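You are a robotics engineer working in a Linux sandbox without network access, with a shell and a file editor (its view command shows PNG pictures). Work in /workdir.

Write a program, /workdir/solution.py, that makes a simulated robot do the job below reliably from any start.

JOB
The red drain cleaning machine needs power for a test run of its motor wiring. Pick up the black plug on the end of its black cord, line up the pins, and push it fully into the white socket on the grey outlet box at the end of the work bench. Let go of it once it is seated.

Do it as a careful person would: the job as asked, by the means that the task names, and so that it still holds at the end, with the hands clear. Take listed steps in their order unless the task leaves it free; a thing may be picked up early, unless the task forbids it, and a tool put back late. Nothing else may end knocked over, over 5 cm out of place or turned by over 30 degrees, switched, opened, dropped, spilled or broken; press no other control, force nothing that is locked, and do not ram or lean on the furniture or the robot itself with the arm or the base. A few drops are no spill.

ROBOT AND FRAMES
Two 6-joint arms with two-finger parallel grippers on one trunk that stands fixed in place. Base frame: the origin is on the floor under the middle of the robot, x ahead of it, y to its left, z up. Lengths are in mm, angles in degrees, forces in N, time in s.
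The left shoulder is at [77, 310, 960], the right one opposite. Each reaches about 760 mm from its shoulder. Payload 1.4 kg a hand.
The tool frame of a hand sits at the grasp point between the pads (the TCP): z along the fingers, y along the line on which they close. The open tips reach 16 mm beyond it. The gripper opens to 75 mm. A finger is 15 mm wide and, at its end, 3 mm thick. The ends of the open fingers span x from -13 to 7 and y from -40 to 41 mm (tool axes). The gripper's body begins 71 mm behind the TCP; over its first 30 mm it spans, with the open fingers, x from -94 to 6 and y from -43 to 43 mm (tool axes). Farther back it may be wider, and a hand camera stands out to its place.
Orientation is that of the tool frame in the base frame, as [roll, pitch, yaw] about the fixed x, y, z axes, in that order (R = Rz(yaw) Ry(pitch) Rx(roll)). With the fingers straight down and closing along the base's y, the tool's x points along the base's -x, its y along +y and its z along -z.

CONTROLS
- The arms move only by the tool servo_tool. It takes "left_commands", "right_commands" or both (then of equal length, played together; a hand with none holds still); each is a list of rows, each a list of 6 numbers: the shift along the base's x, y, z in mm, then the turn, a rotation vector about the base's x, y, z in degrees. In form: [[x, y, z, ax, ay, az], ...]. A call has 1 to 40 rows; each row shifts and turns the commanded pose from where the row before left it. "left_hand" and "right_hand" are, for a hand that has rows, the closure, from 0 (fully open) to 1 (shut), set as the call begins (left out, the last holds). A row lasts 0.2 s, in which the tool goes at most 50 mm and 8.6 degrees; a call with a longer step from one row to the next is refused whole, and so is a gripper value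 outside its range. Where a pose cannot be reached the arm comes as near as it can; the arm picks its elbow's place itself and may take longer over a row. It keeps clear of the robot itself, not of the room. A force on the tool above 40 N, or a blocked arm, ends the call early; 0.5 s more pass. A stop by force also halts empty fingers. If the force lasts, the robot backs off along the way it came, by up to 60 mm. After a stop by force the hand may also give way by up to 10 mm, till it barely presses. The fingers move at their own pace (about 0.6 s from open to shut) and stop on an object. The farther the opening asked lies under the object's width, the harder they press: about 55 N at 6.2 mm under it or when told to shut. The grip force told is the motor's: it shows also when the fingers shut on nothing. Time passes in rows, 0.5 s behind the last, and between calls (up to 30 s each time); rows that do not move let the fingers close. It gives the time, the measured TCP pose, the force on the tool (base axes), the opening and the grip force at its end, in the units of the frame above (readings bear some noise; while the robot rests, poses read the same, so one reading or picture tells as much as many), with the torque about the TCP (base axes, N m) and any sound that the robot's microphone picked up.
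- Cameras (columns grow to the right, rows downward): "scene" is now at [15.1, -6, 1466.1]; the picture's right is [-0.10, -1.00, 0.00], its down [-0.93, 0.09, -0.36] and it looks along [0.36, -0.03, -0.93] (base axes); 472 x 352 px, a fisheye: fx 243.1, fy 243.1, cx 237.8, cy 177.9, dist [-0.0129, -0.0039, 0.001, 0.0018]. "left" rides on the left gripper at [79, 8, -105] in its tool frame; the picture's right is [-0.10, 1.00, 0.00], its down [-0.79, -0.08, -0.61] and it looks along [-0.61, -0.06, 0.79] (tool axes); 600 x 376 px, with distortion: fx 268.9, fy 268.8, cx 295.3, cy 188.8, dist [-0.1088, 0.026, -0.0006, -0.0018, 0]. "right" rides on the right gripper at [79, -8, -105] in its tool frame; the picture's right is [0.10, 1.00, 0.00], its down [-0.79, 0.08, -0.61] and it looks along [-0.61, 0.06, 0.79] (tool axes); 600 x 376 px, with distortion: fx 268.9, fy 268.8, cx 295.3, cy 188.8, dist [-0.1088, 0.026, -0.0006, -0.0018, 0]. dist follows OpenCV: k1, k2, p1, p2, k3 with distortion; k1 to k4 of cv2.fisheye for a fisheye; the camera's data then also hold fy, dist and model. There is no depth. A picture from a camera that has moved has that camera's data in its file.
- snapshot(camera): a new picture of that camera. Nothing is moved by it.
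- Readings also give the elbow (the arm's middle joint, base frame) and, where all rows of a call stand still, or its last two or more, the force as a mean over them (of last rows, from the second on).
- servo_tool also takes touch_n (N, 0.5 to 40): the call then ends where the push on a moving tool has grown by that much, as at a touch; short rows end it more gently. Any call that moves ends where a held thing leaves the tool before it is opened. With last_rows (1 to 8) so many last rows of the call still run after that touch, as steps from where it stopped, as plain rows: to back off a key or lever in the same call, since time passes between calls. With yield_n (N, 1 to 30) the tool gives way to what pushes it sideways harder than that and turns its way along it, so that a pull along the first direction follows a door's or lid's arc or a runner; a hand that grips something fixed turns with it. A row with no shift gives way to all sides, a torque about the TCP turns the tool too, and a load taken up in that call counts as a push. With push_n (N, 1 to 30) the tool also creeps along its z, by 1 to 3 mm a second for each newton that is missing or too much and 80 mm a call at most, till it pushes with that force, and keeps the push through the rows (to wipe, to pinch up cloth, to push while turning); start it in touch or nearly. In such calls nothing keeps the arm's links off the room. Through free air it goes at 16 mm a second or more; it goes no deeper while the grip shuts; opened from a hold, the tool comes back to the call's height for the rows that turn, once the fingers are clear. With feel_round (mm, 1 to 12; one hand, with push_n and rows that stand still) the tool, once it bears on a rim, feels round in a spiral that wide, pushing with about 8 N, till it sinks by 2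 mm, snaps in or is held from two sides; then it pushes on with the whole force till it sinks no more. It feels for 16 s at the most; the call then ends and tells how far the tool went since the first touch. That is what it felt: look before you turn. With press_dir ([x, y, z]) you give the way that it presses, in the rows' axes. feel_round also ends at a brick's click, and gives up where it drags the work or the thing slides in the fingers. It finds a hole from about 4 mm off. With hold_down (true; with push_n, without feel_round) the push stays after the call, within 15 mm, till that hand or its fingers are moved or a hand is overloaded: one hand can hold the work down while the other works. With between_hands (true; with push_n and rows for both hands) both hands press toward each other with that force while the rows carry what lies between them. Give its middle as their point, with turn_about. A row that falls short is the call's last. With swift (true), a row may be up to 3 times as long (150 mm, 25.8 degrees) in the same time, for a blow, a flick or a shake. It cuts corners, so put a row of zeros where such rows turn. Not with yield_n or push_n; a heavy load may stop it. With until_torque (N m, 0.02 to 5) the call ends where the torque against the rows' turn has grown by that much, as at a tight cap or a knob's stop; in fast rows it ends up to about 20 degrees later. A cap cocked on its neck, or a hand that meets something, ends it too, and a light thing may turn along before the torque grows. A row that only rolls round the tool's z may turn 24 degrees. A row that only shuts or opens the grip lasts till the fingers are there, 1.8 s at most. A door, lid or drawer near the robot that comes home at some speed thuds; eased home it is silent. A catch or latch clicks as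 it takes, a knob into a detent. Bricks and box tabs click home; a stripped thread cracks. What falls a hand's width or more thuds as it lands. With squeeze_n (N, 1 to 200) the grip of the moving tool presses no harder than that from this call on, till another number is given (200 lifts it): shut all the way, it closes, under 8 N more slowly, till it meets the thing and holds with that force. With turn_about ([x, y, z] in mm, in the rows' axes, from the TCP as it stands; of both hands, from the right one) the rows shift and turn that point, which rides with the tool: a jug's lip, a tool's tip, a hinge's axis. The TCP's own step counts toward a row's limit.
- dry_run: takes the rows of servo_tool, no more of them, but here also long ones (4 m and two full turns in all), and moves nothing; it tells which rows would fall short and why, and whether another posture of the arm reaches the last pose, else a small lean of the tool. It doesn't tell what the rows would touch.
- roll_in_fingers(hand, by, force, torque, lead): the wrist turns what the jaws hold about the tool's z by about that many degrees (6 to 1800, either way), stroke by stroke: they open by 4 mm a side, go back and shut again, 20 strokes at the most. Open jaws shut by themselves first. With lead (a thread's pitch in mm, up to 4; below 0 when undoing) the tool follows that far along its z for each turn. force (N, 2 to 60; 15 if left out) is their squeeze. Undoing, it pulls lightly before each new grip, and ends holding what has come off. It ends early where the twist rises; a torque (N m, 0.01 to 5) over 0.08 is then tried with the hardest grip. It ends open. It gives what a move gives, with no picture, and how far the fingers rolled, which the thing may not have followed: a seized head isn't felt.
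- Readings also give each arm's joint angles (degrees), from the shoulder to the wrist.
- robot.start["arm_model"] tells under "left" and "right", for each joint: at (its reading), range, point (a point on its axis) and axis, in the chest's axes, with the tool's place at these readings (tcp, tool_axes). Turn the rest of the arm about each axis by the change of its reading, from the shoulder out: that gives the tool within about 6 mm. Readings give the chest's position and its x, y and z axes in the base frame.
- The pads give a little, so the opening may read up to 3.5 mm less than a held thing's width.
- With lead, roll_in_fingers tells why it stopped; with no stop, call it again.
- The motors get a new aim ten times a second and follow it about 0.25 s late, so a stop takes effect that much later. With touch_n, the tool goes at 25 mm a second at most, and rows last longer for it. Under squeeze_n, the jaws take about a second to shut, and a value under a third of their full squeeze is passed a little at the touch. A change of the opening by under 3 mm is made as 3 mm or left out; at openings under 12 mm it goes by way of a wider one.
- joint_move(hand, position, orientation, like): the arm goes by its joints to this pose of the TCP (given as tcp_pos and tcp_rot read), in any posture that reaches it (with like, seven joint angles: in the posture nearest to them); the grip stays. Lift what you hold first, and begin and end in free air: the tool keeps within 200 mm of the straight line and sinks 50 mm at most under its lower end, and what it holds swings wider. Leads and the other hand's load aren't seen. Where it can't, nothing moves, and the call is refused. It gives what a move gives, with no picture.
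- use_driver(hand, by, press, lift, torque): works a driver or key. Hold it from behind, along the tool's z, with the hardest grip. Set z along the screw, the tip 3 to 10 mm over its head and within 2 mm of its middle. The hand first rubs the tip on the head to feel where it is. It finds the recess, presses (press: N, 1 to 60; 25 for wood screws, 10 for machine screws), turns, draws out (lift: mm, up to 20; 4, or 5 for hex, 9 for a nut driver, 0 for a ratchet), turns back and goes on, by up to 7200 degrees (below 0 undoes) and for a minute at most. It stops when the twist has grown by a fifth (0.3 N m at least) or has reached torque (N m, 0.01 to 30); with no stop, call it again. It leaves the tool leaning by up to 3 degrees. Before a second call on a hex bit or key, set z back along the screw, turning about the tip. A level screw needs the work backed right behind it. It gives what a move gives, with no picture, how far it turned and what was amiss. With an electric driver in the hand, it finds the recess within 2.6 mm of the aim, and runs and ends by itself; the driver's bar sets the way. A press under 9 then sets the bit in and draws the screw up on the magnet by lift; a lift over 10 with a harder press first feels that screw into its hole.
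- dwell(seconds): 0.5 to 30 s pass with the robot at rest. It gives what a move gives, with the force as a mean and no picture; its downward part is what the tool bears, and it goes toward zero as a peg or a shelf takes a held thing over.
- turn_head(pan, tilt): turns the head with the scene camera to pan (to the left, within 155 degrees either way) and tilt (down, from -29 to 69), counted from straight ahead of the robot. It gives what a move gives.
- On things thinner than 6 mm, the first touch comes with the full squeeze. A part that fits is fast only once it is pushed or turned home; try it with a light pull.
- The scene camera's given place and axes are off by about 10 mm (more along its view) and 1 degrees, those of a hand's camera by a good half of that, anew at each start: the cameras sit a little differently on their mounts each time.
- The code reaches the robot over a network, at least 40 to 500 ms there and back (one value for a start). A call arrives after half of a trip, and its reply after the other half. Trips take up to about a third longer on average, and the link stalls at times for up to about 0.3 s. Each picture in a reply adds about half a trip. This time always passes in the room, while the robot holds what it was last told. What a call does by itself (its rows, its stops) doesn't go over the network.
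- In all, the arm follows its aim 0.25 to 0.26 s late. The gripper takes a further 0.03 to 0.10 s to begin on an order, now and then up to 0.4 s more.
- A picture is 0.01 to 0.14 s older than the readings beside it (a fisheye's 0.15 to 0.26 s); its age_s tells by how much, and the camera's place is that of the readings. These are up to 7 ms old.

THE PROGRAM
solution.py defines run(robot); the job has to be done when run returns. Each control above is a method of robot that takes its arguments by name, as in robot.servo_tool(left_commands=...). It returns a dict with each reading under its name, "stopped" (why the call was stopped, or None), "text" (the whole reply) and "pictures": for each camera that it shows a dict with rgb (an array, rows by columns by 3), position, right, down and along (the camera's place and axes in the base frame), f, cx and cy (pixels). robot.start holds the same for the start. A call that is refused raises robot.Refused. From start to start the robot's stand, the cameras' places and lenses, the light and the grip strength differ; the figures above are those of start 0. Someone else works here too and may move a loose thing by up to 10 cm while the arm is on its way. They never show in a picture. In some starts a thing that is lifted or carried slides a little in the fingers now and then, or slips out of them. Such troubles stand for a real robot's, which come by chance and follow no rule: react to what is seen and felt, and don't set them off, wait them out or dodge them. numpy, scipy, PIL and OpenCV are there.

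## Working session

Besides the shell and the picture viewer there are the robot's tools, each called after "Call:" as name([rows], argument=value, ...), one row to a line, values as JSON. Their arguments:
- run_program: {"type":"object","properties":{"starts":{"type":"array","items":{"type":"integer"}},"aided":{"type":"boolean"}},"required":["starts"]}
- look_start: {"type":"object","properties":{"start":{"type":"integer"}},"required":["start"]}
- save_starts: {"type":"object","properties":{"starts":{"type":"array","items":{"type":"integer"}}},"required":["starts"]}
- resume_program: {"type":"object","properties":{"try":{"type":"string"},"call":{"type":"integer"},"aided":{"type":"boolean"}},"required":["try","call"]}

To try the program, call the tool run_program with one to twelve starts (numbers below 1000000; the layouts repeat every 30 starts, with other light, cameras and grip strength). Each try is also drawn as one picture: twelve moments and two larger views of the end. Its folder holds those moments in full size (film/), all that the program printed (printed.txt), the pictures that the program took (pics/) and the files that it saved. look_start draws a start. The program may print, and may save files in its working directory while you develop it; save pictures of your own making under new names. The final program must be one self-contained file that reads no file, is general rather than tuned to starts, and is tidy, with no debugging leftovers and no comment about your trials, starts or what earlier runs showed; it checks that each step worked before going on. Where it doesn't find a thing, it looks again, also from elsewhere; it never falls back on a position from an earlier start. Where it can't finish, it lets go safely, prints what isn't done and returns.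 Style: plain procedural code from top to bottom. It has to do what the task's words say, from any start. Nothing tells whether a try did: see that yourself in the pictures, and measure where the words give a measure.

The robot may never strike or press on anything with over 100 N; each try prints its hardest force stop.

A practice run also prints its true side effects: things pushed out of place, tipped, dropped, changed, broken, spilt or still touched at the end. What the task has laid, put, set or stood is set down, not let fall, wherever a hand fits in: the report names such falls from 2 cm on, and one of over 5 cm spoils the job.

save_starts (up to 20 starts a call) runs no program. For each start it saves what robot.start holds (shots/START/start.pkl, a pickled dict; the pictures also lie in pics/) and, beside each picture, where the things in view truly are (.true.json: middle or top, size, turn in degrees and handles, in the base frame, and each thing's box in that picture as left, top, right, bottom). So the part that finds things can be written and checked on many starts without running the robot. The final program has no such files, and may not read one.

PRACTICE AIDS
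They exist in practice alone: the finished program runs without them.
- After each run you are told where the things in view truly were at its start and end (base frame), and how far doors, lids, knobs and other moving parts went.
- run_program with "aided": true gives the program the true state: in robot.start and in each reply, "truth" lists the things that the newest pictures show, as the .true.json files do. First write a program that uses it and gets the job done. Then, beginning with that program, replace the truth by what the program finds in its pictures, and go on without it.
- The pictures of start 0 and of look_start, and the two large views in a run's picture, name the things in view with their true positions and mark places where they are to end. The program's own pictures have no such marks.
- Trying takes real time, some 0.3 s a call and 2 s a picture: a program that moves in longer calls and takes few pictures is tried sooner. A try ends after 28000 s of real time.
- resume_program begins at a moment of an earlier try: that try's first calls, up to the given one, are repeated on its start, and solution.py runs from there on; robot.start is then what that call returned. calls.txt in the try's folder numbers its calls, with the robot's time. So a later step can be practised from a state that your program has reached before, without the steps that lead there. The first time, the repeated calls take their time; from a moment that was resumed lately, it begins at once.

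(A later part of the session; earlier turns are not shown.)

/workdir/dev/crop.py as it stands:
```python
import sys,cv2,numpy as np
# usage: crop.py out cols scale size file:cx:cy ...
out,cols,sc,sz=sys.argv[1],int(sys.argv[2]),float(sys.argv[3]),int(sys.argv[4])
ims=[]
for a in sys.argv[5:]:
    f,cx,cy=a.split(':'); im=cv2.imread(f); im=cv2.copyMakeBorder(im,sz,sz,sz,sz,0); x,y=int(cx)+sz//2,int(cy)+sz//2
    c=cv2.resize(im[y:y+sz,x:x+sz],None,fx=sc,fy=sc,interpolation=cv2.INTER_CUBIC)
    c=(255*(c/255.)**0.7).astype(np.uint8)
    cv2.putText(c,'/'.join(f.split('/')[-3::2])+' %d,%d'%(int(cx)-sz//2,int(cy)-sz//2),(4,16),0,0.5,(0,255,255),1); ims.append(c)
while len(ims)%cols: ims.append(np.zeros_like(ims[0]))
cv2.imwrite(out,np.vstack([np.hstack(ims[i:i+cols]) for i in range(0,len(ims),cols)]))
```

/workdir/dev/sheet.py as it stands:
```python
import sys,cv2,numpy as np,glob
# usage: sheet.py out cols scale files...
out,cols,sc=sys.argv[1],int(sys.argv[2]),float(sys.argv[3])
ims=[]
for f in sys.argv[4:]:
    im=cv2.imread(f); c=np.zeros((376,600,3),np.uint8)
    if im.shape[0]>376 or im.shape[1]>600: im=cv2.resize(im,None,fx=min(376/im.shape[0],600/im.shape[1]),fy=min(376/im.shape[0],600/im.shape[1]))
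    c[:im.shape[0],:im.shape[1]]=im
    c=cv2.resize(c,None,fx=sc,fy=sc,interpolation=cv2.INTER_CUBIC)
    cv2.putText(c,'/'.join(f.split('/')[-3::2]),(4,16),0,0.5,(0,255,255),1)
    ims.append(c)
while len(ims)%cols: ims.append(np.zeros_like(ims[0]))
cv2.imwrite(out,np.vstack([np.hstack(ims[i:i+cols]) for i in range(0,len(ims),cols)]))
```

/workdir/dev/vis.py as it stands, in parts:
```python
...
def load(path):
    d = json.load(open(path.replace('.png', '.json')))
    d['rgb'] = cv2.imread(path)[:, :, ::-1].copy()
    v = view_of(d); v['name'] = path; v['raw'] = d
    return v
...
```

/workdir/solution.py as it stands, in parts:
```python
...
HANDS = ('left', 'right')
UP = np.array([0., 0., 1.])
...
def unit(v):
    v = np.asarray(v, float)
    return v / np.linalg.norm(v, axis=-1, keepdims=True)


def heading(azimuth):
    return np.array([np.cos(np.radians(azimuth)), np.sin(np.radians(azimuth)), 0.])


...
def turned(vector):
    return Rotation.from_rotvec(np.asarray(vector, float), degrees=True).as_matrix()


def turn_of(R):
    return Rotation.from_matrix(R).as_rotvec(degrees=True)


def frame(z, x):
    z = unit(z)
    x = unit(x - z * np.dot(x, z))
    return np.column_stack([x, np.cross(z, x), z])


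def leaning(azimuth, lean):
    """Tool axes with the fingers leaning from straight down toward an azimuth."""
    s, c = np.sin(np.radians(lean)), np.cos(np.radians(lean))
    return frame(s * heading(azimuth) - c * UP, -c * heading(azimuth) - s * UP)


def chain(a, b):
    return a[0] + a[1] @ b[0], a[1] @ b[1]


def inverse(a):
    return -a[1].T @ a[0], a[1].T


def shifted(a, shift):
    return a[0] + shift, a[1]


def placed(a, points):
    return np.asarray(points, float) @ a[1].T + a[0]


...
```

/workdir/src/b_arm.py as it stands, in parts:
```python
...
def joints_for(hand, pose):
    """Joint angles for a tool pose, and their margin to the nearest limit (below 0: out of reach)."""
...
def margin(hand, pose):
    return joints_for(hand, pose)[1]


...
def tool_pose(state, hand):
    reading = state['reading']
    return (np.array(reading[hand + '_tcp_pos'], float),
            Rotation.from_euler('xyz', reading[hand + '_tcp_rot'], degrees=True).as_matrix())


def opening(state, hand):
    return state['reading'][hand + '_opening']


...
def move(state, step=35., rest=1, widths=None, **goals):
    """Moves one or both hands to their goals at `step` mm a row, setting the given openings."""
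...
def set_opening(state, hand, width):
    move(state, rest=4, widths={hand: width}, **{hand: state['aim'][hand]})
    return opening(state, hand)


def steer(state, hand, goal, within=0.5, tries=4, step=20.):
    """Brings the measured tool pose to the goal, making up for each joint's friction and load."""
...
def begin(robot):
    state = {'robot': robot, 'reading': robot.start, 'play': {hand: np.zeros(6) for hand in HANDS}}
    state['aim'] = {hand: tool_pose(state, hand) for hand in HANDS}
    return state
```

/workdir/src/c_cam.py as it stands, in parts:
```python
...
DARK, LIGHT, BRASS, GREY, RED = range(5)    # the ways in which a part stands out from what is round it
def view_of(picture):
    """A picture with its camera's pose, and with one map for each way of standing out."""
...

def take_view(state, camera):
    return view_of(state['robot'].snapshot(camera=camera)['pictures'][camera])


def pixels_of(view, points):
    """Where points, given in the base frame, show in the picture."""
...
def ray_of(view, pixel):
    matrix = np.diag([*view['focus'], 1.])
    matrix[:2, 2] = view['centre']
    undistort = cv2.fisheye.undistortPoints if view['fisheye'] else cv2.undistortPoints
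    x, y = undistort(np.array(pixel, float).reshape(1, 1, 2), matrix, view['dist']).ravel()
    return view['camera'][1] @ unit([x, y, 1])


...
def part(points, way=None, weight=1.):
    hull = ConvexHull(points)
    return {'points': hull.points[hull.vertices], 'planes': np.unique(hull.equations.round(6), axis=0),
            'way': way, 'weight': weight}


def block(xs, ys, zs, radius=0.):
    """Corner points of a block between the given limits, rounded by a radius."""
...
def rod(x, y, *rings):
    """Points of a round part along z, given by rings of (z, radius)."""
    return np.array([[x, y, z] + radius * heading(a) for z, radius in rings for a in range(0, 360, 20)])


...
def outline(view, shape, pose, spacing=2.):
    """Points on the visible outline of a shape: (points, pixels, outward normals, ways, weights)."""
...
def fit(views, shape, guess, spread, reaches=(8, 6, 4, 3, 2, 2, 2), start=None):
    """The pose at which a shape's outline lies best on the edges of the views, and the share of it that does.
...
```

View /workdir/pics/a.png

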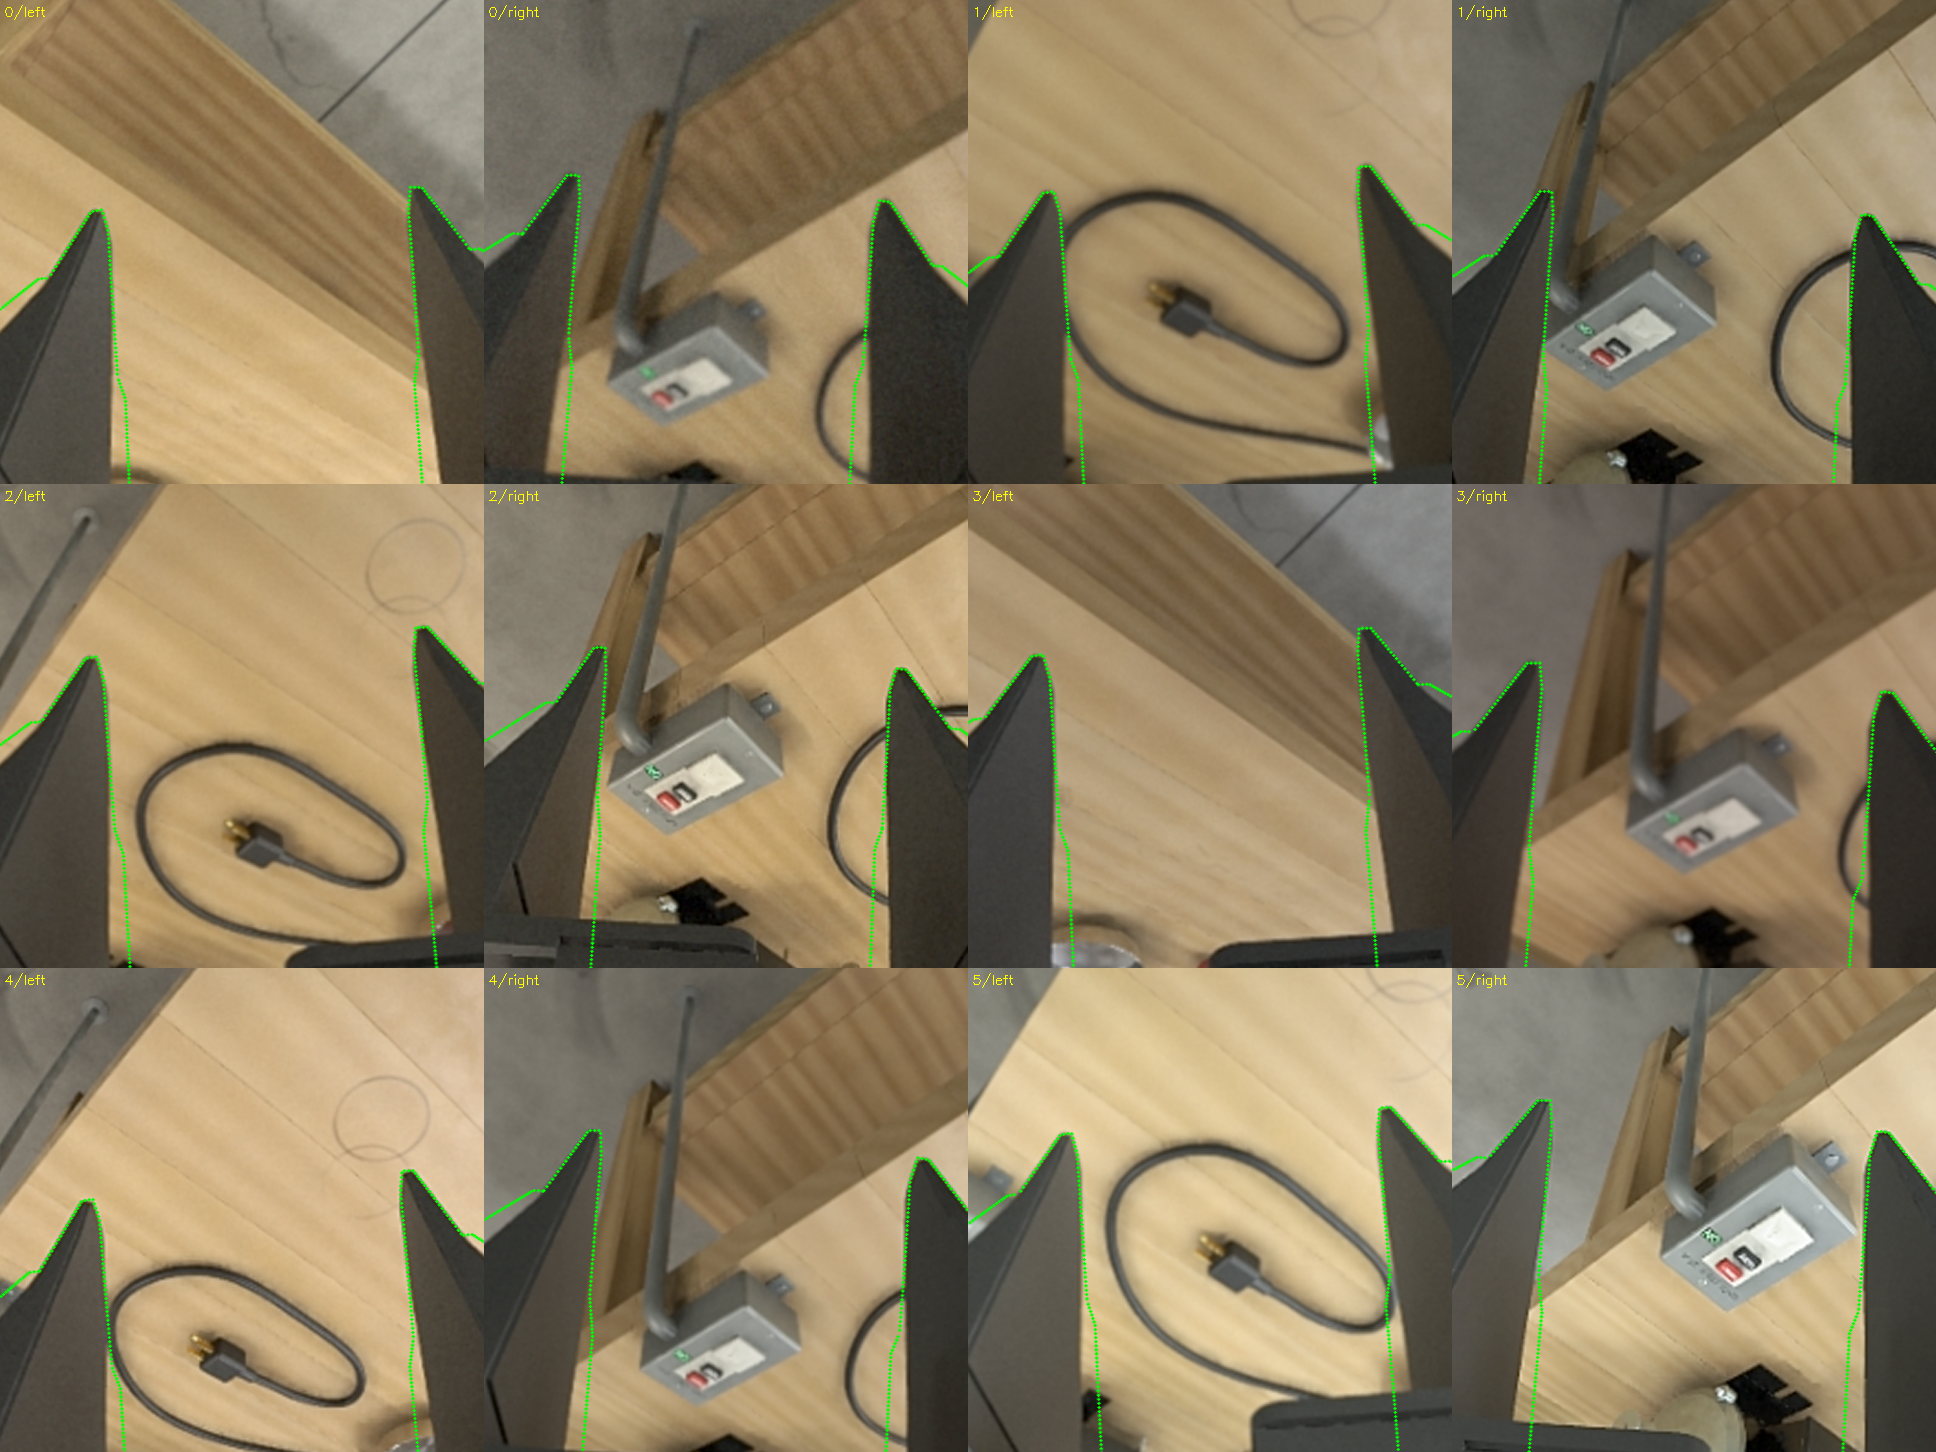

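```bash
cd /workdir; python3 - <<'EOF'
s=open('src/c_cam.py').read()
s=s.replace('''def take_view(state, camera):
    return view_of(state['robot'].snapshot(camera=camera)['pictures'][camera])


''','')
s+='''def edge_map(view, way, direction):
    """How well each pixel looks like an edge whose outward normal has this direction (in sixteenths of a turn)."""
    known = view.setdefault('edges', {})
    if (way, direction) not in known:
        gy, gx = np.gradient(cv2.GaussianBlur(view['maps'][way], (0, 0), 0.9))
        size = np.hypot(gx, gy) + 1e-6
        nx, ny, _ = heading(direction * 22.5)
        facing = np.maximum(-(gx * nx + gy * ny) / size, 0)
        known[way, direction] = cv2.blur((np.tanh(size / 0.035) * facing ** 4).astype(np.float32), (2, 2))
    return known[way, direction]


def search(view, shape, guesses, window, keep=4):
    """The best poses when each guess is slid over the picture by up to `window` pixels."""
    results = []
    for guess in guesses:
        _, pixels, normals, ways, weights = outline(view, shape, guess, spacing=3.)
        if len(pixels) < 12:
            continue
        directions = np.round(np.degrees(np.arctan2(normals[:, 1], normals[:, 0])) / 22.5).astype(int) % 16
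        total = np.zeros((2 * window + 1,) * 2, np.float32)
        for (u, v), way, direction, weight in zip(np.round(pixels).astype(int) - window, ways, directions, weights):
            patch = edge_map(view, way, direction)[max(v, 0):v + len(total), max(u, 0):u + len(total)]
            total[max(-v, 0):, max(-u, 0):][:patch.shape[0], :patch.shape[1]] += weight * patch
        slide = np.array(np.unravel_index(total.argmax(), total.shape))[::-1] - window
        old, new = ray_of(view, pixels.mean(axis=0)), ray_of(view, pixels.mean(axis=0) + slide)
        swing = turned(np.degrees(np.cross(old, new)))
        eye = view['camera'][0]
        results.append((total.max() / weights.sum(), (eye + swing @ (guess[0] - eye), swing @ guess[1])))
    return [pose for _, pose in sorted(results, key=lambda result: -result[0])[:keep]]


def locate(view, shape, guess, spread, window, rolls=(0,), ranges=(1,)):
    """Searches round a guess, rolled about the line of sight and at several ranges, and fits the best finds."""
    eye = view['camera'][0]
    sight = guess[0] - eye
    guesses = [(eye + k * sight, turned(roll * unit(sight)) @ guess[1]) for roll in rolls for k in ranges]
    fits = [fit([view], shape, guess, spread, (4, 3, 2, 2, 2), start) for start in search(view, shape, guesses, window)]
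    return max(fits, key=lambda result: result[1], default=(guess, 0.))


'''
open('src/c_cam.py','w').write(s)
EOF
cat > src/d_shapes.py <<'EOF'
# ---------------------------------------------------------------- the things
# The plug's frame lies in its face, with z along the pins and y toward the ground pin.
# The outlet's frame is that of the seated plug.

PLUG = [part(block([-15, 15], [-12, 12], [-34, 0], 4.7), DARK),
        part(rod(0, 0, (-33, 7), (-52.5, 5.6)), DARK),
        part(rod(0, 0, (-52, 4), (-66, 4)), DARK, 0.01),
        part(rod(0, 7.5, (-1, 2.2), (18.4, 2.2)), BRASS),
        part(block([5.4, 7.3], [-5.7, 1.1], [-1, 15.6]), BRASS),
        part(block([-7.3, -5.4], [-5.7, 1.1], [-1, 15.6]), BRASS)]
OUTLET = [part(block([-16.5, 16.5], [-13.5, 13.5], [0, 5.1]), LIGHT),
          part(block([-16.5, 16.5], [-53.1, -13], [2.8, 5.1]), LIGHT),
          part(block([-8.6, 8.6], [-32.5, -22.7], [-2.6, 4.8], 0.8), DARK),
          part(block([-8.6, 8.6], [-48, -38.2], [-2.6, 4.8], 0.8), RED),
          part(block([17.9, 33], [-39.3, -31.5], [3.9, 4.2]), DARK),
          part(block([-35.2, 35.2], [-76.6, 37.1], [4.1, 47.3], 4), GREY, 0.5),
          part(rod(-20, 27, (30, 9), (70, 9))[:, [2, 0, 1]])]


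def fingers(width):
    """The two fingers in the tool's frame: the tips exactly, the rest roughly and on the large side."""
    tip = np.array([[1, 0, 15.5], [7.6, 0, 15.5], [1, 2.7, 15.2], [7.6, 2.7, 15.2], *block([-32.6, 7.2], [0, 7.7], [-12, -12])])
    root = np.vstack([block([-33.6, 8.2], [-1, 8.7], [-10, -10]), block([-78, 10], [-1, 35], [-55, -55])])
    return [part((points + [0, width / 2, 0]) * [1, side, 1], DARK, weight)
            for side in (-1, 1) for points, weight in ((tip, 1.), (root, 0.001))]


def take_view(state, camera):
    """A new view. A hand's camera is put where its fingertips showed it to be, and they screen off what they hide."""
    reply = state['robot'].snapshot(camera=camera)
    view = view_of(reply['pictures'][camera])
    if camera in state['mount']:
        tool = tool_pose(state, camera)
        view['camera'] = chain(view['camera'], state['mount'][camera])
        view['screens'] = [(finger, tool) for finger in fingers(opening(state, camera) - 1)]
    return view


def find_mount(state, hand):
    """Measures from the open fingertips how the hand's camera sits. True if they were clear to see."""
    state['mount'].pop(hand, None)
    view, tool = take_view(state, hand), tool_pose(state, hand)
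    seen, share = locate(view, fingers(opening(state, hand)), tool, [6, 6, 6, 0.6, 0.6, 0.6], 36,
                         ranges=np.arange(0.88, 1.13, 0.02))
    state['mount'][hand] = chain(inverse(view['camera']), chain(chain(tool, inverse(seen)), view['camera']))
    return share > 0.65


EOF
sed -i "s/'play': {hand: np.zeros(6) for hand in HANDS}}/'mount': {}, 'play': {hand: np.zeros(6) for hand in HANDS}}/" src/b_arm.py
cat > dev/aid.py <<'EOF'
import pickle
TRUTH = {}
LOG = []
def note(rep):
    for t in rep.get('truth', []) or []: TRUTH[t['name']] = t
class Spy:
    def __init__(s, robot): s.r = robot; s.start = robot.start; s.Refused = robot.Refused; s.n = 0; note(robot.start)
    def __getattr__(s, name):
        def call(**kw):
            rep = getattr(s.r, name)(**kw); s.n += 1; note(rep); s.last = rep
            LOG.append((name, kw, {k: v for k, v in rep.items() if k != 'pictures'}))
            return rep
        return call
def show(state, tag, hand, goal=None):
    r = state['reading']; p = tool_pose(state, hand); goal = goal or state['aim'][hand]
    print('#%d' % state['robot'].n, tag, hand, np.round(p[0], 1), 'err', np.round(p[0]-goal[0], 1), np.round(turn_of(p[1]@goal[1].T), 1), 'm', round(margin(hand, goal)), r['stopped'], 'F', r[hand+'_wrist_force'], 'o', r[hand+'_opening'])
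def vec(p): return '%s %s' % (np.round(p[0], 1), np.round(turn_of(p[1]), 1))
def sayplug(tag):
    t = TRUTH['machine plug']; print('    plug', tag, t['centre'], t['yaw'], t['tilt'])
def grip_in_plug(theta, back=20., side=0.):
    s, c = np.sin(np.radians(theta)), np.cos(np.radians(theta))
    return np.array([0, side, -back]), frame([0, -s, c], np.array([0, c, s]))
def save(state, name='state.pkl', **kw):
    pickle.dump(({k: v for k, v in state.items() if k != 'robot'}, kw, LOG), open(name, 'wb'))
np.set_printoptions(suppress=True, linewidth=200)
EOF
cat > dev/e9.py <<'EOF'
def run(robot):
    robot = Spy(robot); st = begin(robot)
    print([find_mount(st, h) for h in HANDS], [vec(m) for m in st['mount'].values()])
    robot.turn_head(pan=5, tilt=52); take_view(st, 'scene')
    P = np.array(TRUTH['machine plug']['centre']); O = np.array(TRUTH['bench outlet']['centre'])
    C = P+[-58, 66, -7]
    R = leaning(52, 40)
    tip = lambda p: (p-R@np.array([0, 0, 14.]), R)
    move(st, left=(np.array([400, 330, 980.]), leaning(-40, 50)), right=tip(C+[-70, -70, 150]), widths={'right': 45})
    move(st, right=tip(C+[0, 0, 40])); show(st, 'over', 'right')
    move(st, step=8, right=tip(C+[0, 0, -20])); show(st, 'down', 'right')
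    print('grip', set_opening(st, 'right', 0))
    move(st, step=15, right=shifted(st['aim']['right'], [-20, -20, 170]))
    move(st, step=15, right=(np.array([520, 60, 1080.]), leaning(40, 70)))
    move(st, step=15, rest=5, right=(np.array([490, 30, 1110.]), leaning(45, 100))); show(st, 'hang', 'right')
    plug = (np.array([545, 70, 1000.]), turned(30*heading(135))@frame(-UP, heading(225)))
    for d in (120, 50, 15, 0):
        g = chain(plug, grip_in_plug(64))
        g = shifted(g, -d*g[1][:, 2])
        move(st, step=20, left=g, widths={'left': 62})
        for k in range(3):
            print('   dq', np.round(joints_for('left', g)[0]-joints_for('left', tool_pose(st, 'left'))[0], 2), 'e', np.round(joints_for('left', st['aim']['left'])[0]-joints_for('left', tool_pose(st, 'left'))[0], 2), st['play']['left'].round(1))
            steer(st, 'left', g, tries=1)
        show(st, d, 'left', g)
        v = take_view(st, 'left')
        if d == 120: plug, share = locate(v, PLUG, plug, [50, 50, 50, 12, 30, 20], 80, range(-30, 31, 10), (0.8, 0.9, 1, 1.1, 1.2))
        else: plug, share = locate(v, PLUG, plug, [10, 10, 10, 6, 6, 6], 25, (-5, 0, 5), (0.95, 1, 1.05))
        print('   share', round(share, 2), 'centre', np.round(placed(plug, [0, 0, -8]), 1), 'Z', plug[1][:, 2].round(2), 'G', plug[1][:, 1].round(2)); sayplug(d)
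    print('grip', set_opening(st, 'left', 0)); show(st, 'gripped', 'left', g)
    v = take_view(st, 'left'); sayplug('gripped')
    tool = tool_pose(st, 'left')
    plug, share = locate(v, PLUG, chain(tool, inverse(grip_in_plug(64))), [3, 6, 6, 10, 3, 3], 20, (0,), (0.95, 1, 1.05))
    held = chain(inverse(tool), plug)
    print(share, 'tool in plug', vec(inverse(held)), 'wanted', vec(grip_in_plug(64)))
    save(st, held=held, O=O)
EOF
cat > dev/mk.sh <<'EOF'
#!/bin/sh
cd /workdir; cat src/[a-y]_*.py dev/aid.py dev/$1.py > solution.py
EOF
chmod +x dev/mk.sh; dev/mk.sh e9
```

```text
(no output)
```

Call:
run_program(starts=[1], aided=true)

```text
start 1: the program ran to its end; ended at 44 s after 33 calls; force stops 0; side effects: mains plug is still touched; mains cord is still touched; picture: runs/013_start1/film.png
truly, at the start (base frame, mm): machine plug middle [535.0, 117.0, 772.0], turned 135.0 degrees; bench outlet middle [479.0, -94.0, 806.0], turned -135.0 degrees; outlet test button middle [499.0, -114.0, 808.0], slid to -0.0 (shut 0.0, open 2.0); outlet reset button middle [510.0, -125.0, 808.0], slid to -0.0 (shut 0.0, open 2.0); new motor box cover middle [695.0, -17.0, 862.0], turned -135.0 degrees
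truly, at the end (base frame, mm): machine plug middle [550.0, 79.0, 1011.0], turned -140.0 degrees; bench outlet middle [479.0, -94.0, 806.0], turned -135.0 degrees; new motor box cover middle [695.0, -17.0, 862.0], turned -135.0 degrees; new motor direction switch middle [724.0, -38.0, 909.0], turned to -0.0 degrees (shut -24.0, open 24.0); machine cord middle [709.0, 245.0, 940.0]; new motor hose barb middle [730.0, 8.0, 801.0], turned to -0.0 degrees (shut 0.0, open 3.0); new motor reset button middle [827.0, -22.0, 885.0], slid to -0.0 (shut 0.0, open 3.0); new motor middle [758.0, -86.0, 838.0], turned -135.0 degrees; new motor pulley middle [679.0, -191.0, 835.0], turned to 0.0 degrees (shut 0.0, open 360.0); steel parts dish middle [686.0, 311.0, 777.0], turned -135.0 degrees; spanner middle [866.0, 46.0, 764.0], turned -51.0 degrees
truly, parts that move: outlet test button slides from 0 (shut) to 2 (open) mm: -0 at the start, -0 to -0 on the way, -0 at the end; outlet reset button slides from 0 (shut) to 2 (open) mm: -0 at the start, -0 to -0 on the way, -0 at the end; new motor pulley turns from 0 (shut) to 360 (open) degrees: 0 at the start, 0 to 0 on the way, 0 at the end; new motor hose barb turns from 0 (shut) to 3 (open) degrees: -0 at the start, -0 to -0 on the way, -0 at the end; new motor reset button slides from 0 (shut) to 3 (open) mm: -0 at the start, -0 to -0 on the way, -0 at the end; new motor direction switch turns from -24 (shut) to 24 (open) degrees: -0 at the start, -0 to -0 on the way, -0 at the end
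] [ 1.  1. -1. -1. -1.  1.]
   dq [-0.26  0.13  0.02 -0.24 -0.31 -0.16] e [ 0.01  0.65 -0.51 -0.66 -0.6   0.24] [ 1.  1. -1. -1. -1.  1.]
   dq [ 0.06 -0.19  0.22  0.22  0.34  0.18] e [-0.36  0.45 -0.31 -0.44 -0.25 -0.38] [-1.  1. -1. -1. -1. -1.]
#15 120 left [ 490.7  171.2 1063.9] err [-3.7 -0.7  1. ] [0.2 0.6 0.4] m 35 None F [4.7, 0.8, 0.1] o 62.0
   share 0.84 centre [ 545.4   64.  1006.6] Z [-0.32 -0.38 -0.87] G [-0.69  0.72 -0.06]
    plug 120 [549.0, 80.0, 1011.0] -139.0 32
   dq [ 0.03  0.21  0.32 -0.19  0.21 -0.03] e [ 0.03  0.21  0.32 -0.19  0.21 -0.03] [ 1.   1.   0.7 -1.   1.   1. ]
   dq [ 0.07 -0.05  0.02  0.12  0.18  0.49] e [ 0.1   0.16  0.49 -0.07  0.39 -0.34] [ 1.  1.  1. -1.  1. -1.]
   dq [ 0.07  0.07  0.22 -1.01 -0.    0.11] e [ 0.18 -1.62  0.69 -0.08  0.39  0.56] [ 1. -1.  1.  1.  1.  1.]
#20 50 left [ 526.6  108.5 1034.6] err [ 1.7 -0.7  1.4] [-0.2 -0.4  0.4] m 40 None F [-0.6, 0.9, 1.3] o 62.0
   share 0.9 centre [ 539.4   65.7 1007.6] Z [-0.34 -0.37 -0.86] G [-0.66  0.75 -0.06]
    plug 50 [549.0, 80.0, 1011.0] -139.0 32
   dq [ 0.1   0.49 -0.44  0.59 -0.23 -0.11] e [ 0.1   0.49 -0.44  0.59 -0.23 -0.11] [ 1.   1.  -1.   0.8  0.5  0.9]
   dq [-0.1   0.17  0.04 -0.28  0.29  0.54] e [ 0.    0.67 -0.41  0.4  -0.45 -0.34] [ 1.  1. -1.  1. -1. -1.]
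   dq [ 0.22 -0.31  0.05  0.01  0.14 -0.11] e [-0.22  0.36  0.69 -0.59  0.4   0.35] [-1.  1.  1. -1.  1.  1.]
#25 15 left [ 536.9   81.7 1023.2] err [ 0.1 -1.   0.3] [ 0.1 -0.5  0.1] m 40 None F [5.1, -0.4, -0.2] o 62.0
   share 0.88 centre [ 538.1   65.8 1008.4] Z [-0.34 -0.38 -0.86] G [-0.66  0.75 -0.07]
    plug 15 [549.0, 79.0, 1011.0] -139.0 32
   dq [-0.12  0.66 -0.56  0.   -0.15 -0.04] e [-0.12  0.66 -0.56  0.   -0.15 -0.04] [ 1.  1. -1. -1.  1.  1.]
   dq [ 0.2  -0.26  0.14  0.04  0.28  0.46] e [-0.36  0.39 -0.42  0.04 -0.57 -0.38] [-1.  1. -1. -1. -1. -1.]
   dq [-0.05  0.22  0.11 -1.21 -0.08 -0.2 ] e [ 0.03 -1.25  0.74 -0.17  0.05  0.22] [ 1. -1.  1.  1.  1.  1.]
#30 0 left [ 542.8   72.  1018.2] err [ 0.7  1.6 -0.5] [ 0.1 -0.3 -0.2] m 41 None F [2.4, -0.9, 1.3] o 62.0
   share 0.89 centre [ 539.1   68.4 1007.6] Z [-0.34 -0.37 -0.86] G [-0.65  0.75 -0.07]
    plug 0 [550.0, 79.0, 1011.0] -140.0 31
grip 29.2
#32 gripped left [ 543.3   71.7 1018.3] err [ 1.2  1.3 -0.4] [ 0.  -0.5 -0.3] m 41 None F [-0.6, -0.7, 1.7] o 29.2
    plug gripped [550.0, 79.0, 1011.0] -140.0 31
0.8337298062849297 tool in plug [  1.   -1.2 -20.8] [ 49.7 -50.4  78.9] wanted [  0.   0. -20.] [ 49.8 -49.8  79.7]
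```

```bash
cd /workdir; cat > dev/emb.py <<'EOF'
import sys,pickle,base64
st,kw,log=pickle.load(open(sys.argv[1],'rb'))
st.pop('reading',None)
print('import base64\nSAVED=pickle.loads(base64.b64decode(%r))'%base64.b64encode(pickle.dumps((st,kw))))
print('def restore(robot):\n    robot=Spy(robot); st=begin(robot); st.update(SAVED[0]); st["reading"]=robot.dwell(seconds=0.5); return robot,st,SAVED[1]')
EOF
cat > dev/mk.sh <<'EOF'
#!/bin/sh
cd /workdir; cat src/[a-y]_*.py dev/aid.py > solution.py
if [ -n "$2" ]; then python3 dev/emb.py $2 >> solution.py; fi
cat dev/$1.py >> solution.py
EOF
cat > dev/e10.py <<'EOF'
def both(st, box, held):
    tool = tool_pose(st, 'left'); plug = None; views = []
    for h in HANDS:
        v = take_view(st, h)
        if plug is not None: v['screens'] += [(p, chain(box[h], plug)) for p in PLUG[:2]]
        else: v['screens'] += [(p, chain(tool, held)) for p in PLUG[:2]]
        box[h], share = locate(v, OUTLET, box[h], [15, 15, 15, 4, 4, 4], 40, (-4, 0, 4), (0.9, 0.95, 1, 1.05, 1.1))
        print('  box', h, round(share, 2), vec(box[h]))
        v['screens'] = [(p, chain(inverse(box[h]), w)) for p, w in v['screens'][:4]]
        v['camera'] = chain(inverse(box[h]), v['camera']); views.append(v)
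        if plug is None: plug = chain(inverse(box[h]), chain(tool, held))
        one, share = locate(v, PLUG, plug, [4, 4, 4, 5, 5, 5], 10)
        print('  plug', h, round(share, 2), vec(one))
    plug, share = fit(views, PLUG, plug, [4, 4, 4, 5, 5, 5], (4, 3, 2, 2, 2))
    print('  joint', round(share, 2), vec(plug)); sayplug('')
    return plug, chain(inverse(tool), chain(box['left'], plug))
def run(robot):
    robot, st, kw = restore(robot); held = kw['held']; O = kw['O']
    S = (O+[0, 0, 2], frame(-UP, heading(225))); box = {h: S for h in HANDS}
    at = lambda h: chain(shifted(box['left'], [0, 0, h]), inverse(held))
    rp = lambda a, g, z, az, lean: (placed(S, [a, g, -z]), leaning(az, lean))
    move(st, step=15, left=shifted(at(190), -110*heading(225)), right=rp(-20, -85, 260, 40, 90)); show(st, 'a', 'left'); show(st, 'a', 'right')
    take_view(st, 'scene'); take_view(st, 'left')
    move(st, step=15, left=at(130), right=rp(70, -95, 200, 35, 70)); show(st, 'b', 'left'); show(st, 'b', 'right')
    take_view(st, 'scene'); take_view(st, 'left')
    move(st, step=15, left=at(55), right=rp(55, -85, 85, 35, 50)); show(st, 'c', 'left'); show(st, 'c', 'right')
    take_view(st, 'scene')
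    for h in (35, 27):
        plug, held = both(st, box, held)
        steer(st, 'left', at(h)); show(st, h, 'left', at(h))
    plug, held = both(st, box, held)
    save(st, held=held, O=O, box=box)
EOF
dev/mk.sh e10 runs/013_start1/state.pkl; tail -3 runs/013_start1/calls.txt | cut -c1-200
```

```text
31 41.7 s snapshot
32 43.9 s servo_tool
33 44.0 s snapshot
```

Call:
resume_program(try="013_start1", call=33, aided=true)

```text
start 1: the program ran to its end; ended at 68 s after 23 calls; force stops 0; side effects: mains plug is still touched; mains cord is still touched; picture: runs/014_start1/film.png
truly, at the start (base frame, mm): machine plug middle [535.0, 117.0, 772.0], turned 135.0 degrees; bench outlet middle [479.0, -94.0, 806.0], turned -135.0 degrees; outlet test button middle [499.0, -114.0, 808.0], slid to -0.0 (shut 0.0, open 2.0); outlet reset button middle [510.0, -125.0, 808.0], slid to -0.0 (shut 0.0, open 2.0); new motor box cover middle [695.0, -17.0, 862.0], turned -135.0 degrees
truly, at the end (base frame, mm): machine plug middle [477.0, -91.0, 862.0], turned -133.0 degrees; bench outlet middle [479.0, -94.0, 806.0], turned -135.0 degrees; outlet test button middle [499.0, -114.0, 808.0], slid to -0.0 (shut 0.0, open 2.0); outlet reset button middle [510.0, -125.0, 808.0], slid to -0.0 (shut 0.0, open 2.0); new motor pulley middle [679.0, -191.0, 835.0], turned to 0.0 degrees (shut 0.0, open 360.0); new motor cord locknut middle [674.0, -71.0, 859.0], turned to 0.0 degrees (shut 0.0, open 3.0); new motor box cover middle [695.0, -17.0, 862.0], turned -135.0 degrees; new motor hose barb middle [730.0, 8.0, 801.0], turned to -0.0 degrees (shut 0.0, open 3.0); machine cord middle [662.0, 118.0, 925.0]; new motor middle [758.0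, -86.0, 838.0], turned -135.0 degrees; spanner middle [866.0, 46.0, 764.0], turned -51.0 degrees
truly, parts that move: outlet test button slides from 0 (shut) to 2 (open) mm: -0 at the start, -0 to -0 on the way, -0 at the end; outlet reset button slides from 0 (shut) to 2 (open) mm: -0 at the start, -0 to -0 on the way, -0 at the end; new motor pulley turns from 0 (shut) to 360 (open) degrees: 0 at the start, 0 to 0 on the way, 0 at the end; new motor direction switch turns from -24 (shut) to 24 (open) degrees: -0 at the start, -0 to -0 on the way, -0 at the end; new motor hose barb turns from 0 (shut) to 3 (open) degrees: -0 at the start, -0 to -0 on the way, -0 at the end; new motor reset button slides from 0 (shut) to 3 (open) mm: -0 at the start, -0 to -0 on the way, -0 at the end; new motor cord locknut turns from 0 (shut) to 3 (open) degrees: 0 at the start, 0 to 0 on the way, 0 at the end
#2 a left [ 558.3  -13.  1017. ] err [ 1.4  4.8 -1.8] [-0.3  0.5  1.4] m 45 None F [-2.9, 2.2, -1.2] o 29.2
#2 a right [ 545.5 -131.3 1063.5] err [-7.7  8.7 -4.5] [-0.   1.   2.3] m 49 None F [-6.4, 1.0, -1.1] o 7.8
#5 b left [488.3 -85.  951.6] err [ 9.1 10.6 -7.2] [0.9 1.  2.6] m 65 None F [4.6, 0.0, -0.6] o 29.2
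#5 b right [ 493.  -203.2 1007.2] err [-3.7  7.5 -0.8] [0.9 0.8 2.3] m 50 None F [0.2, 1.6, -0.6] o 7.8
#8 c left [484.4 -80.9 871.3] err [  5.2  14.7 -12.5] [2.1 2.1 2.8] m 64 None F [1.1, 1.6, 0.6] o 29.2
#8 c right [ 503.9 -193.3  906.9] err [ 3.7 -0.3 13.9] [ 1.4 -2.4  1.2] m 56 None F [-5.3, -2.3, 3.3] o 7.8
  box left 0.56 [ 471.4 -105.2  823.5] [-69.  165.6  -5.9]
  plug left 0.79 [-27.    9.3 -27.2] [-6.8 -0.6 -0.2]
  box right 0.52 [481.2 -95.4 801.7] [  68.3 -165.2    1.8]
  plug right 0.44 [-26.4  13.3 -28.5] [-5.5 -1.  -4.1]
  joint 0.53 [-26.9   6.6 -27.9] [-6.2 -0.6 -0.2]
    plug  [490.0, -67.0, 861.0] -132.0 8
#15 35 left [ 468.4 -104.   878.7] err [-1.2  0.5 -0.6] [-0.   0.3  0.2] m 57 None F [2.2, 0.1, -0.1] o 29.2
  box left 0.54 [ 471.1 -106.9  825.6] [  68.1 -166.3    8.1]
  plug left 0.8 [  0.    1.3 -31.4] [-0.7 -1.  -1.3]
  box right 0.54 [480.9 -95.1 802.1] [  68.6 -164.9    1.8]
  plug right 0.51 [  0.7   5.3 -32.3] [ 0.4  0.1 -5.1]
  joint 0.49 [  0.1  -1.1 -31.8] [-2.1 -1.  -1.6]
    plug  [476.0, -90.0, 866.0] -131.0 2
#21 27 left [ 469.6 -104.9  875. ] err [1.2 0.1 1.2] [-0.4 -0.2  0. ] m 52 None F [2.5, 0.1, 0.4] o 29.2
  box left 0.53 [ 469.4 -105.5  824.8] [  67.5 -165.4    8.2]
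  plug left 0.81 [  0.7  -4.2 -28.3] [ 3.4 -0.8  0.2]
  box right 0.56 [481.  -92.6 801.1] [  65.6 -167.3    2.7]
  plug right 0.54 [  0.6   0.5 -29.7] [ 1.7  1.9 -6.5]
  joint 0.45 [  0.7  -6.1 -29.1] [-1.3 -0.8 -0.3]
    plug  [477.0, -91.0, 862.0] -133.0 1
```

```bash
cd /workdir; ls runs/014_start1/pics/*.png | xargs -n1 basename | tr '\n' ' '; python3 dev/sheet.py pics/a.png 3 1 $(ls runs/014_start1/pics/*.png | tail -n 11 | sed -n '1,7p;10,11p')
```

```text
041_left.png 044_scene.png 045_left.png 047_scene.png 048_left.png 050_scene.png 051_left.png 052_right.png 058_left.png 059_right.png 065_left.png 066_right.png 
```

View /workdir/pics/a.png

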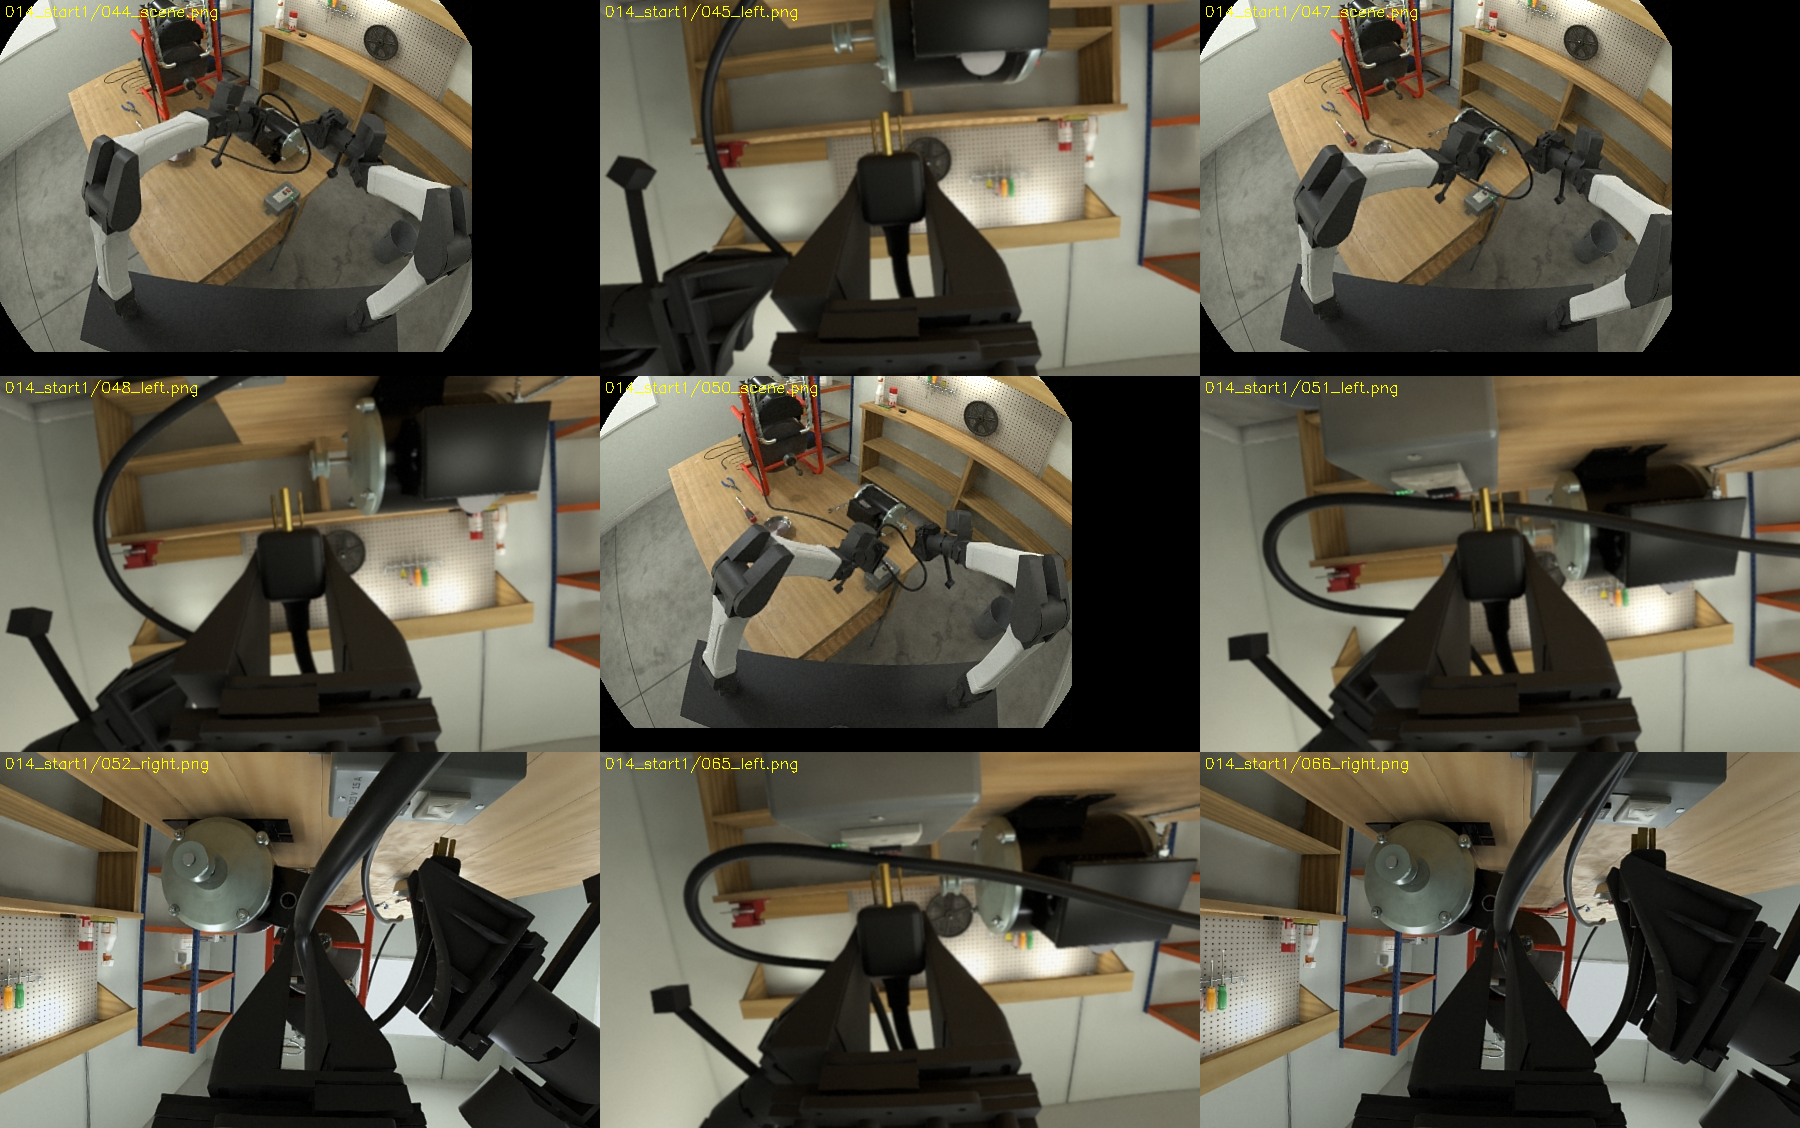

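```bash
cd /workdir; tail -2 runs/014_start1/calls.txt; cat > dev/e11.py <<'EOF'
def run(robot):
    robot, st, kw = restore(robot); held = kw['held']; O = kw['O']; box = kw['box']
    down = box['left'][1][:, 2]; down = unit(down-UP)
    print(down)
    g = shifted(tool_pose(st, 'left'), 22*down)
    steer(st, 'left', g, tries=2, step=8); show(st, 'near', 'left', g); take_view(st, 'left'); sayplug('')
    r = robot.servo_tool(left_commands=[[0]*6]*10, push_n=20, press_dir=list(map(float, down)), feel_round=6)
    print(r['text']); take_view(st, 'left'); take_view(st, 'right'); sayplug('')
    r = robot.servo_tool(left_commands=[[0]*6]*15, push_n=30, press_dir=list(map(float, down)))
    print(r['text']); take_view(st, 'left'); take_view(st, 'right'); sayplug('')
EOF
dev/mk.sh e11 runs/014_start1/state.pkl
```

```text
55 67.5 s snapshot
56 68.3 s snapshot
```

Call:
resume_program(try="014_start1", call=56, aided=true)

```text
start 1: the program ran to its end; ended at 94 s after 10 calls; force stops 1, the hardest at 48 N; side effects: mains plug is still touched; mains cord is still touched; picture: runs/015_start1/film.png
truly, at the start (base frame, mm): machine plug middle [535.0, 117.0, 772.0], turned 135.0 degrees; bench outlet middle [479.0, -94.0, 806.0], turned -135.0 degrees; outlet test button middle [499.0, -114.0, 808.0], slid to -0.0 (shut 0.0, open 2.0); outlet reset button middle [510.0, -125.0, 808.0], slid to -0.0 (shut 0.0, open 2.0); new motor box cover middle [695.0, -17.0, 862.0], turned -135.0 degrees
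truly, at the end (base frame, mm): machine plug middle [479.0, -94.0, 834.0], turned -132.0 degrees; bench outlet middle [479.0, -94.0, 806.0], turned -135.0 degrees; outlet test button middle [499.0, -114.0, 808.0], slid to -0.0 (shut 0.0, open 2.0); outlet reset button middle [510.0, -125.0, 808.0], slid to -0.0 (shut 0.0, open 2.0); new motor pulley middle [679.0, -191.0, 835.0], turned to 0.0 degrees (shut 0.0, open 360.0); new motor cord locknut middle [674.0, -71.0, 859.0], turned to 0.0 degrees (shut 0.0, open 3.0); new motor box cover middle [695.0, -17.0, 862.0], turned -135.0 degrees; new motor hose barb middle [730.0, 8.0, 801.0], turned to -0.0 degrees (shut 0.0, open 3.0); new motor middle [758.0, -86.0, 838.0], turned -135.0 degrees; machine cord middle [661.0, 118.0, 922.0]; spanner middle [866.0, 46.0, 764.0], turned -51.0 degrees
truly, parts that move: outlet test button slides from 0 (shut) to 2 (open) mm: -0 at the start, -0 to -0 on the way, -0 at the end; outlet reset button slides from 0 (shut) to 2 (open) mm: -0 at the start, -0 to -0 on the way, -0 at the end; new motor direction switch turns from -24 (shut) to 24 (open) degrees: -0 at the start, -0 to -0 on the way, -0 at the end; new motor hose barb turns from 0 (shut) to 3 (open) degrees: -0 at the start, -0 to -0 on the way, -0 at the end; new motor reset button slides from 0 (shut) to 3 (open) mm: -0 at the start, -0 to -0 on the way, -0 at the end; new motor pulley turns from 0 (shut) to 360 (open) degrees: 0 at the start, 0 to 0 on the way, 0 at the end; new motor cord locknut turns from 0 (shut) to 3 (open) degrees: 0 at the start, 0 to 0 on the way, 0 at the end
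[ 0.00817031 -0.04603971 -0.9989062 ]
#3 near left [ 471.7 -106.6  854.8] err [ 2.  -0.7  1.9] [ 0.  -0.4  0.5] m 48 None F [-1.7, 6.4, 0.9] o 29.2
    plug  [480.0, -92.0, 842.0] -132.0 1
clock: 91.5
left_tcp_pos: [468.2, -106.5, 843.2]
left_tcp_rot: [-171.9, 76.8, 145.0]
left_wrist_force: [-0.1, 2.2, 6.2]
left_mean force: [-3.58, 6.3, 9.12]
left_wrist_torque: [-0.05, 0.08, 0.01]
left_opening: 29.2
left_finger_force: 55.2
left_joint angles: [45.2, 45.1, 0.0, 113.6, -55.6, 91.9, 2.3]
left_elbow: [206.1, 152.9, 1146.0]
right_tcp_pos: [502.3, -196.7, 903.1]
right_tcp_rot: [-179.3, 51.6, -144.1]
right_wrist_force: [-3.3, -1.4, 3.2]
right_mean force: [-4.09, -1.43, 2.81]
right_wrist_torque: [0.02, -0.06, 0.06]
right_opening: 8.0
right_finger_force: 54.9
right_joint angles: [7.1, 14.5, 0.0, 118.9, -1.5, 68.6, -18.7]
right_elbow: [145.9, -288.9, 1216.0]
left joints allow a turn about the tool's z of: [120.0, -110.0]
the left tool went since the first touch: [0.2, -0.4, -2.2]
chest position: [-0.2, -0.1, 959.9]
chest axes: [[1.0, 0.0, 0.0002], [0.0, 1.0, 0.0], [-0.0002, 0.0, 1.0]]
head pan, tilt: [5.0, 52.0]
heard: snap
    plug  [479.0, -94.0, 834.0] -132.0 0
clock: 93.7
left_tcp_pos: [470.3, -105.2, 846.1]
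left_tcp_rot: [-172.0, 78.8, 145.3]
left_wrist_force: [-0.2, 0.9, 2.9]
left_mean force: [-10.99, 12.63, 17.89]
left_wrist_torque: [0.63, 0.6, 0.05]
left_opening: 29.2
left_finger_force: 55.1
left_joint angles: [45.1, 45.6, 0.0, 114.2, -58.7, 92.2, 2.0]
left_elbow: [206.8, 151.8, 1145.0]
right_tcp_pos: [502.5, -196.9, 904.5]
right_tcp_rot: [-179.1, 51.7, -143.9]
right_wrist_force: [-1.1, 0.7, 0.5]
right_mean force: [-3.77, -1.56, 2.67]
right_wrist_torque: [0.02, -0.03, 0.09]
right_opening: 8.0
right_finger_force: 55.2
right_joint angles: [7.1, 14.4, 0.0, 118.9, -1.6, 68.4, -18.9]
right_elbow: [145.1, -288.9, 1216.1]
left joints allow a turn about the tool's z of: [120.0, -110.0]
chest position: [-0.0, -0.2, 959.9]
chest axes: [[1.0, -0.0001, 0.0001], [0.0001, 1.0, 0.0001], [-0.0001, -0.0001, 1.0]]
head pan, tilt: [5.0, 52.0]
stops so far: 1, the hardest at 48 N
stopped in row 6 (left hand): the force on the tool passed its limit at 48 N (the readings are from after the stop); the commanded pose is now the measured one
    plug  [479.0, -94.0, 834.0] -132.0 0
```

```bash
cd /workdir; F=($(ls runs/015_start1/pics/*.png | tail -n 5)); echo ${F[@]}; python3 dev/crop.py pics/a.png 3 3 200 ${F[0]}:290:160 ${F[1]}:290:160 ${F[2]}:430:100; tail -12 runs/015_start1/calls.txt
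```

```text
runs/015_start1/pics/074_left.png runs/015_start1/pics/077_left.png runs/015_start1/pics/078_right.png runs/015_start1/pics/080_left.png runs/015_start1/pics/081_right.png
55 67.5 s snapshot
56 68.3 s snapshot
57 69.5 s dwell
58 70.9 s servo_tool
59 71.9 s servo_tool
60 72.0 s snapshot
61 91.5 s servo_tool
62 91.7 s snapshot
63 91.8 s snapshot
64 93.7 s servo_tool
65 93.8 s snapshot
66 94.0 s snapshot
```

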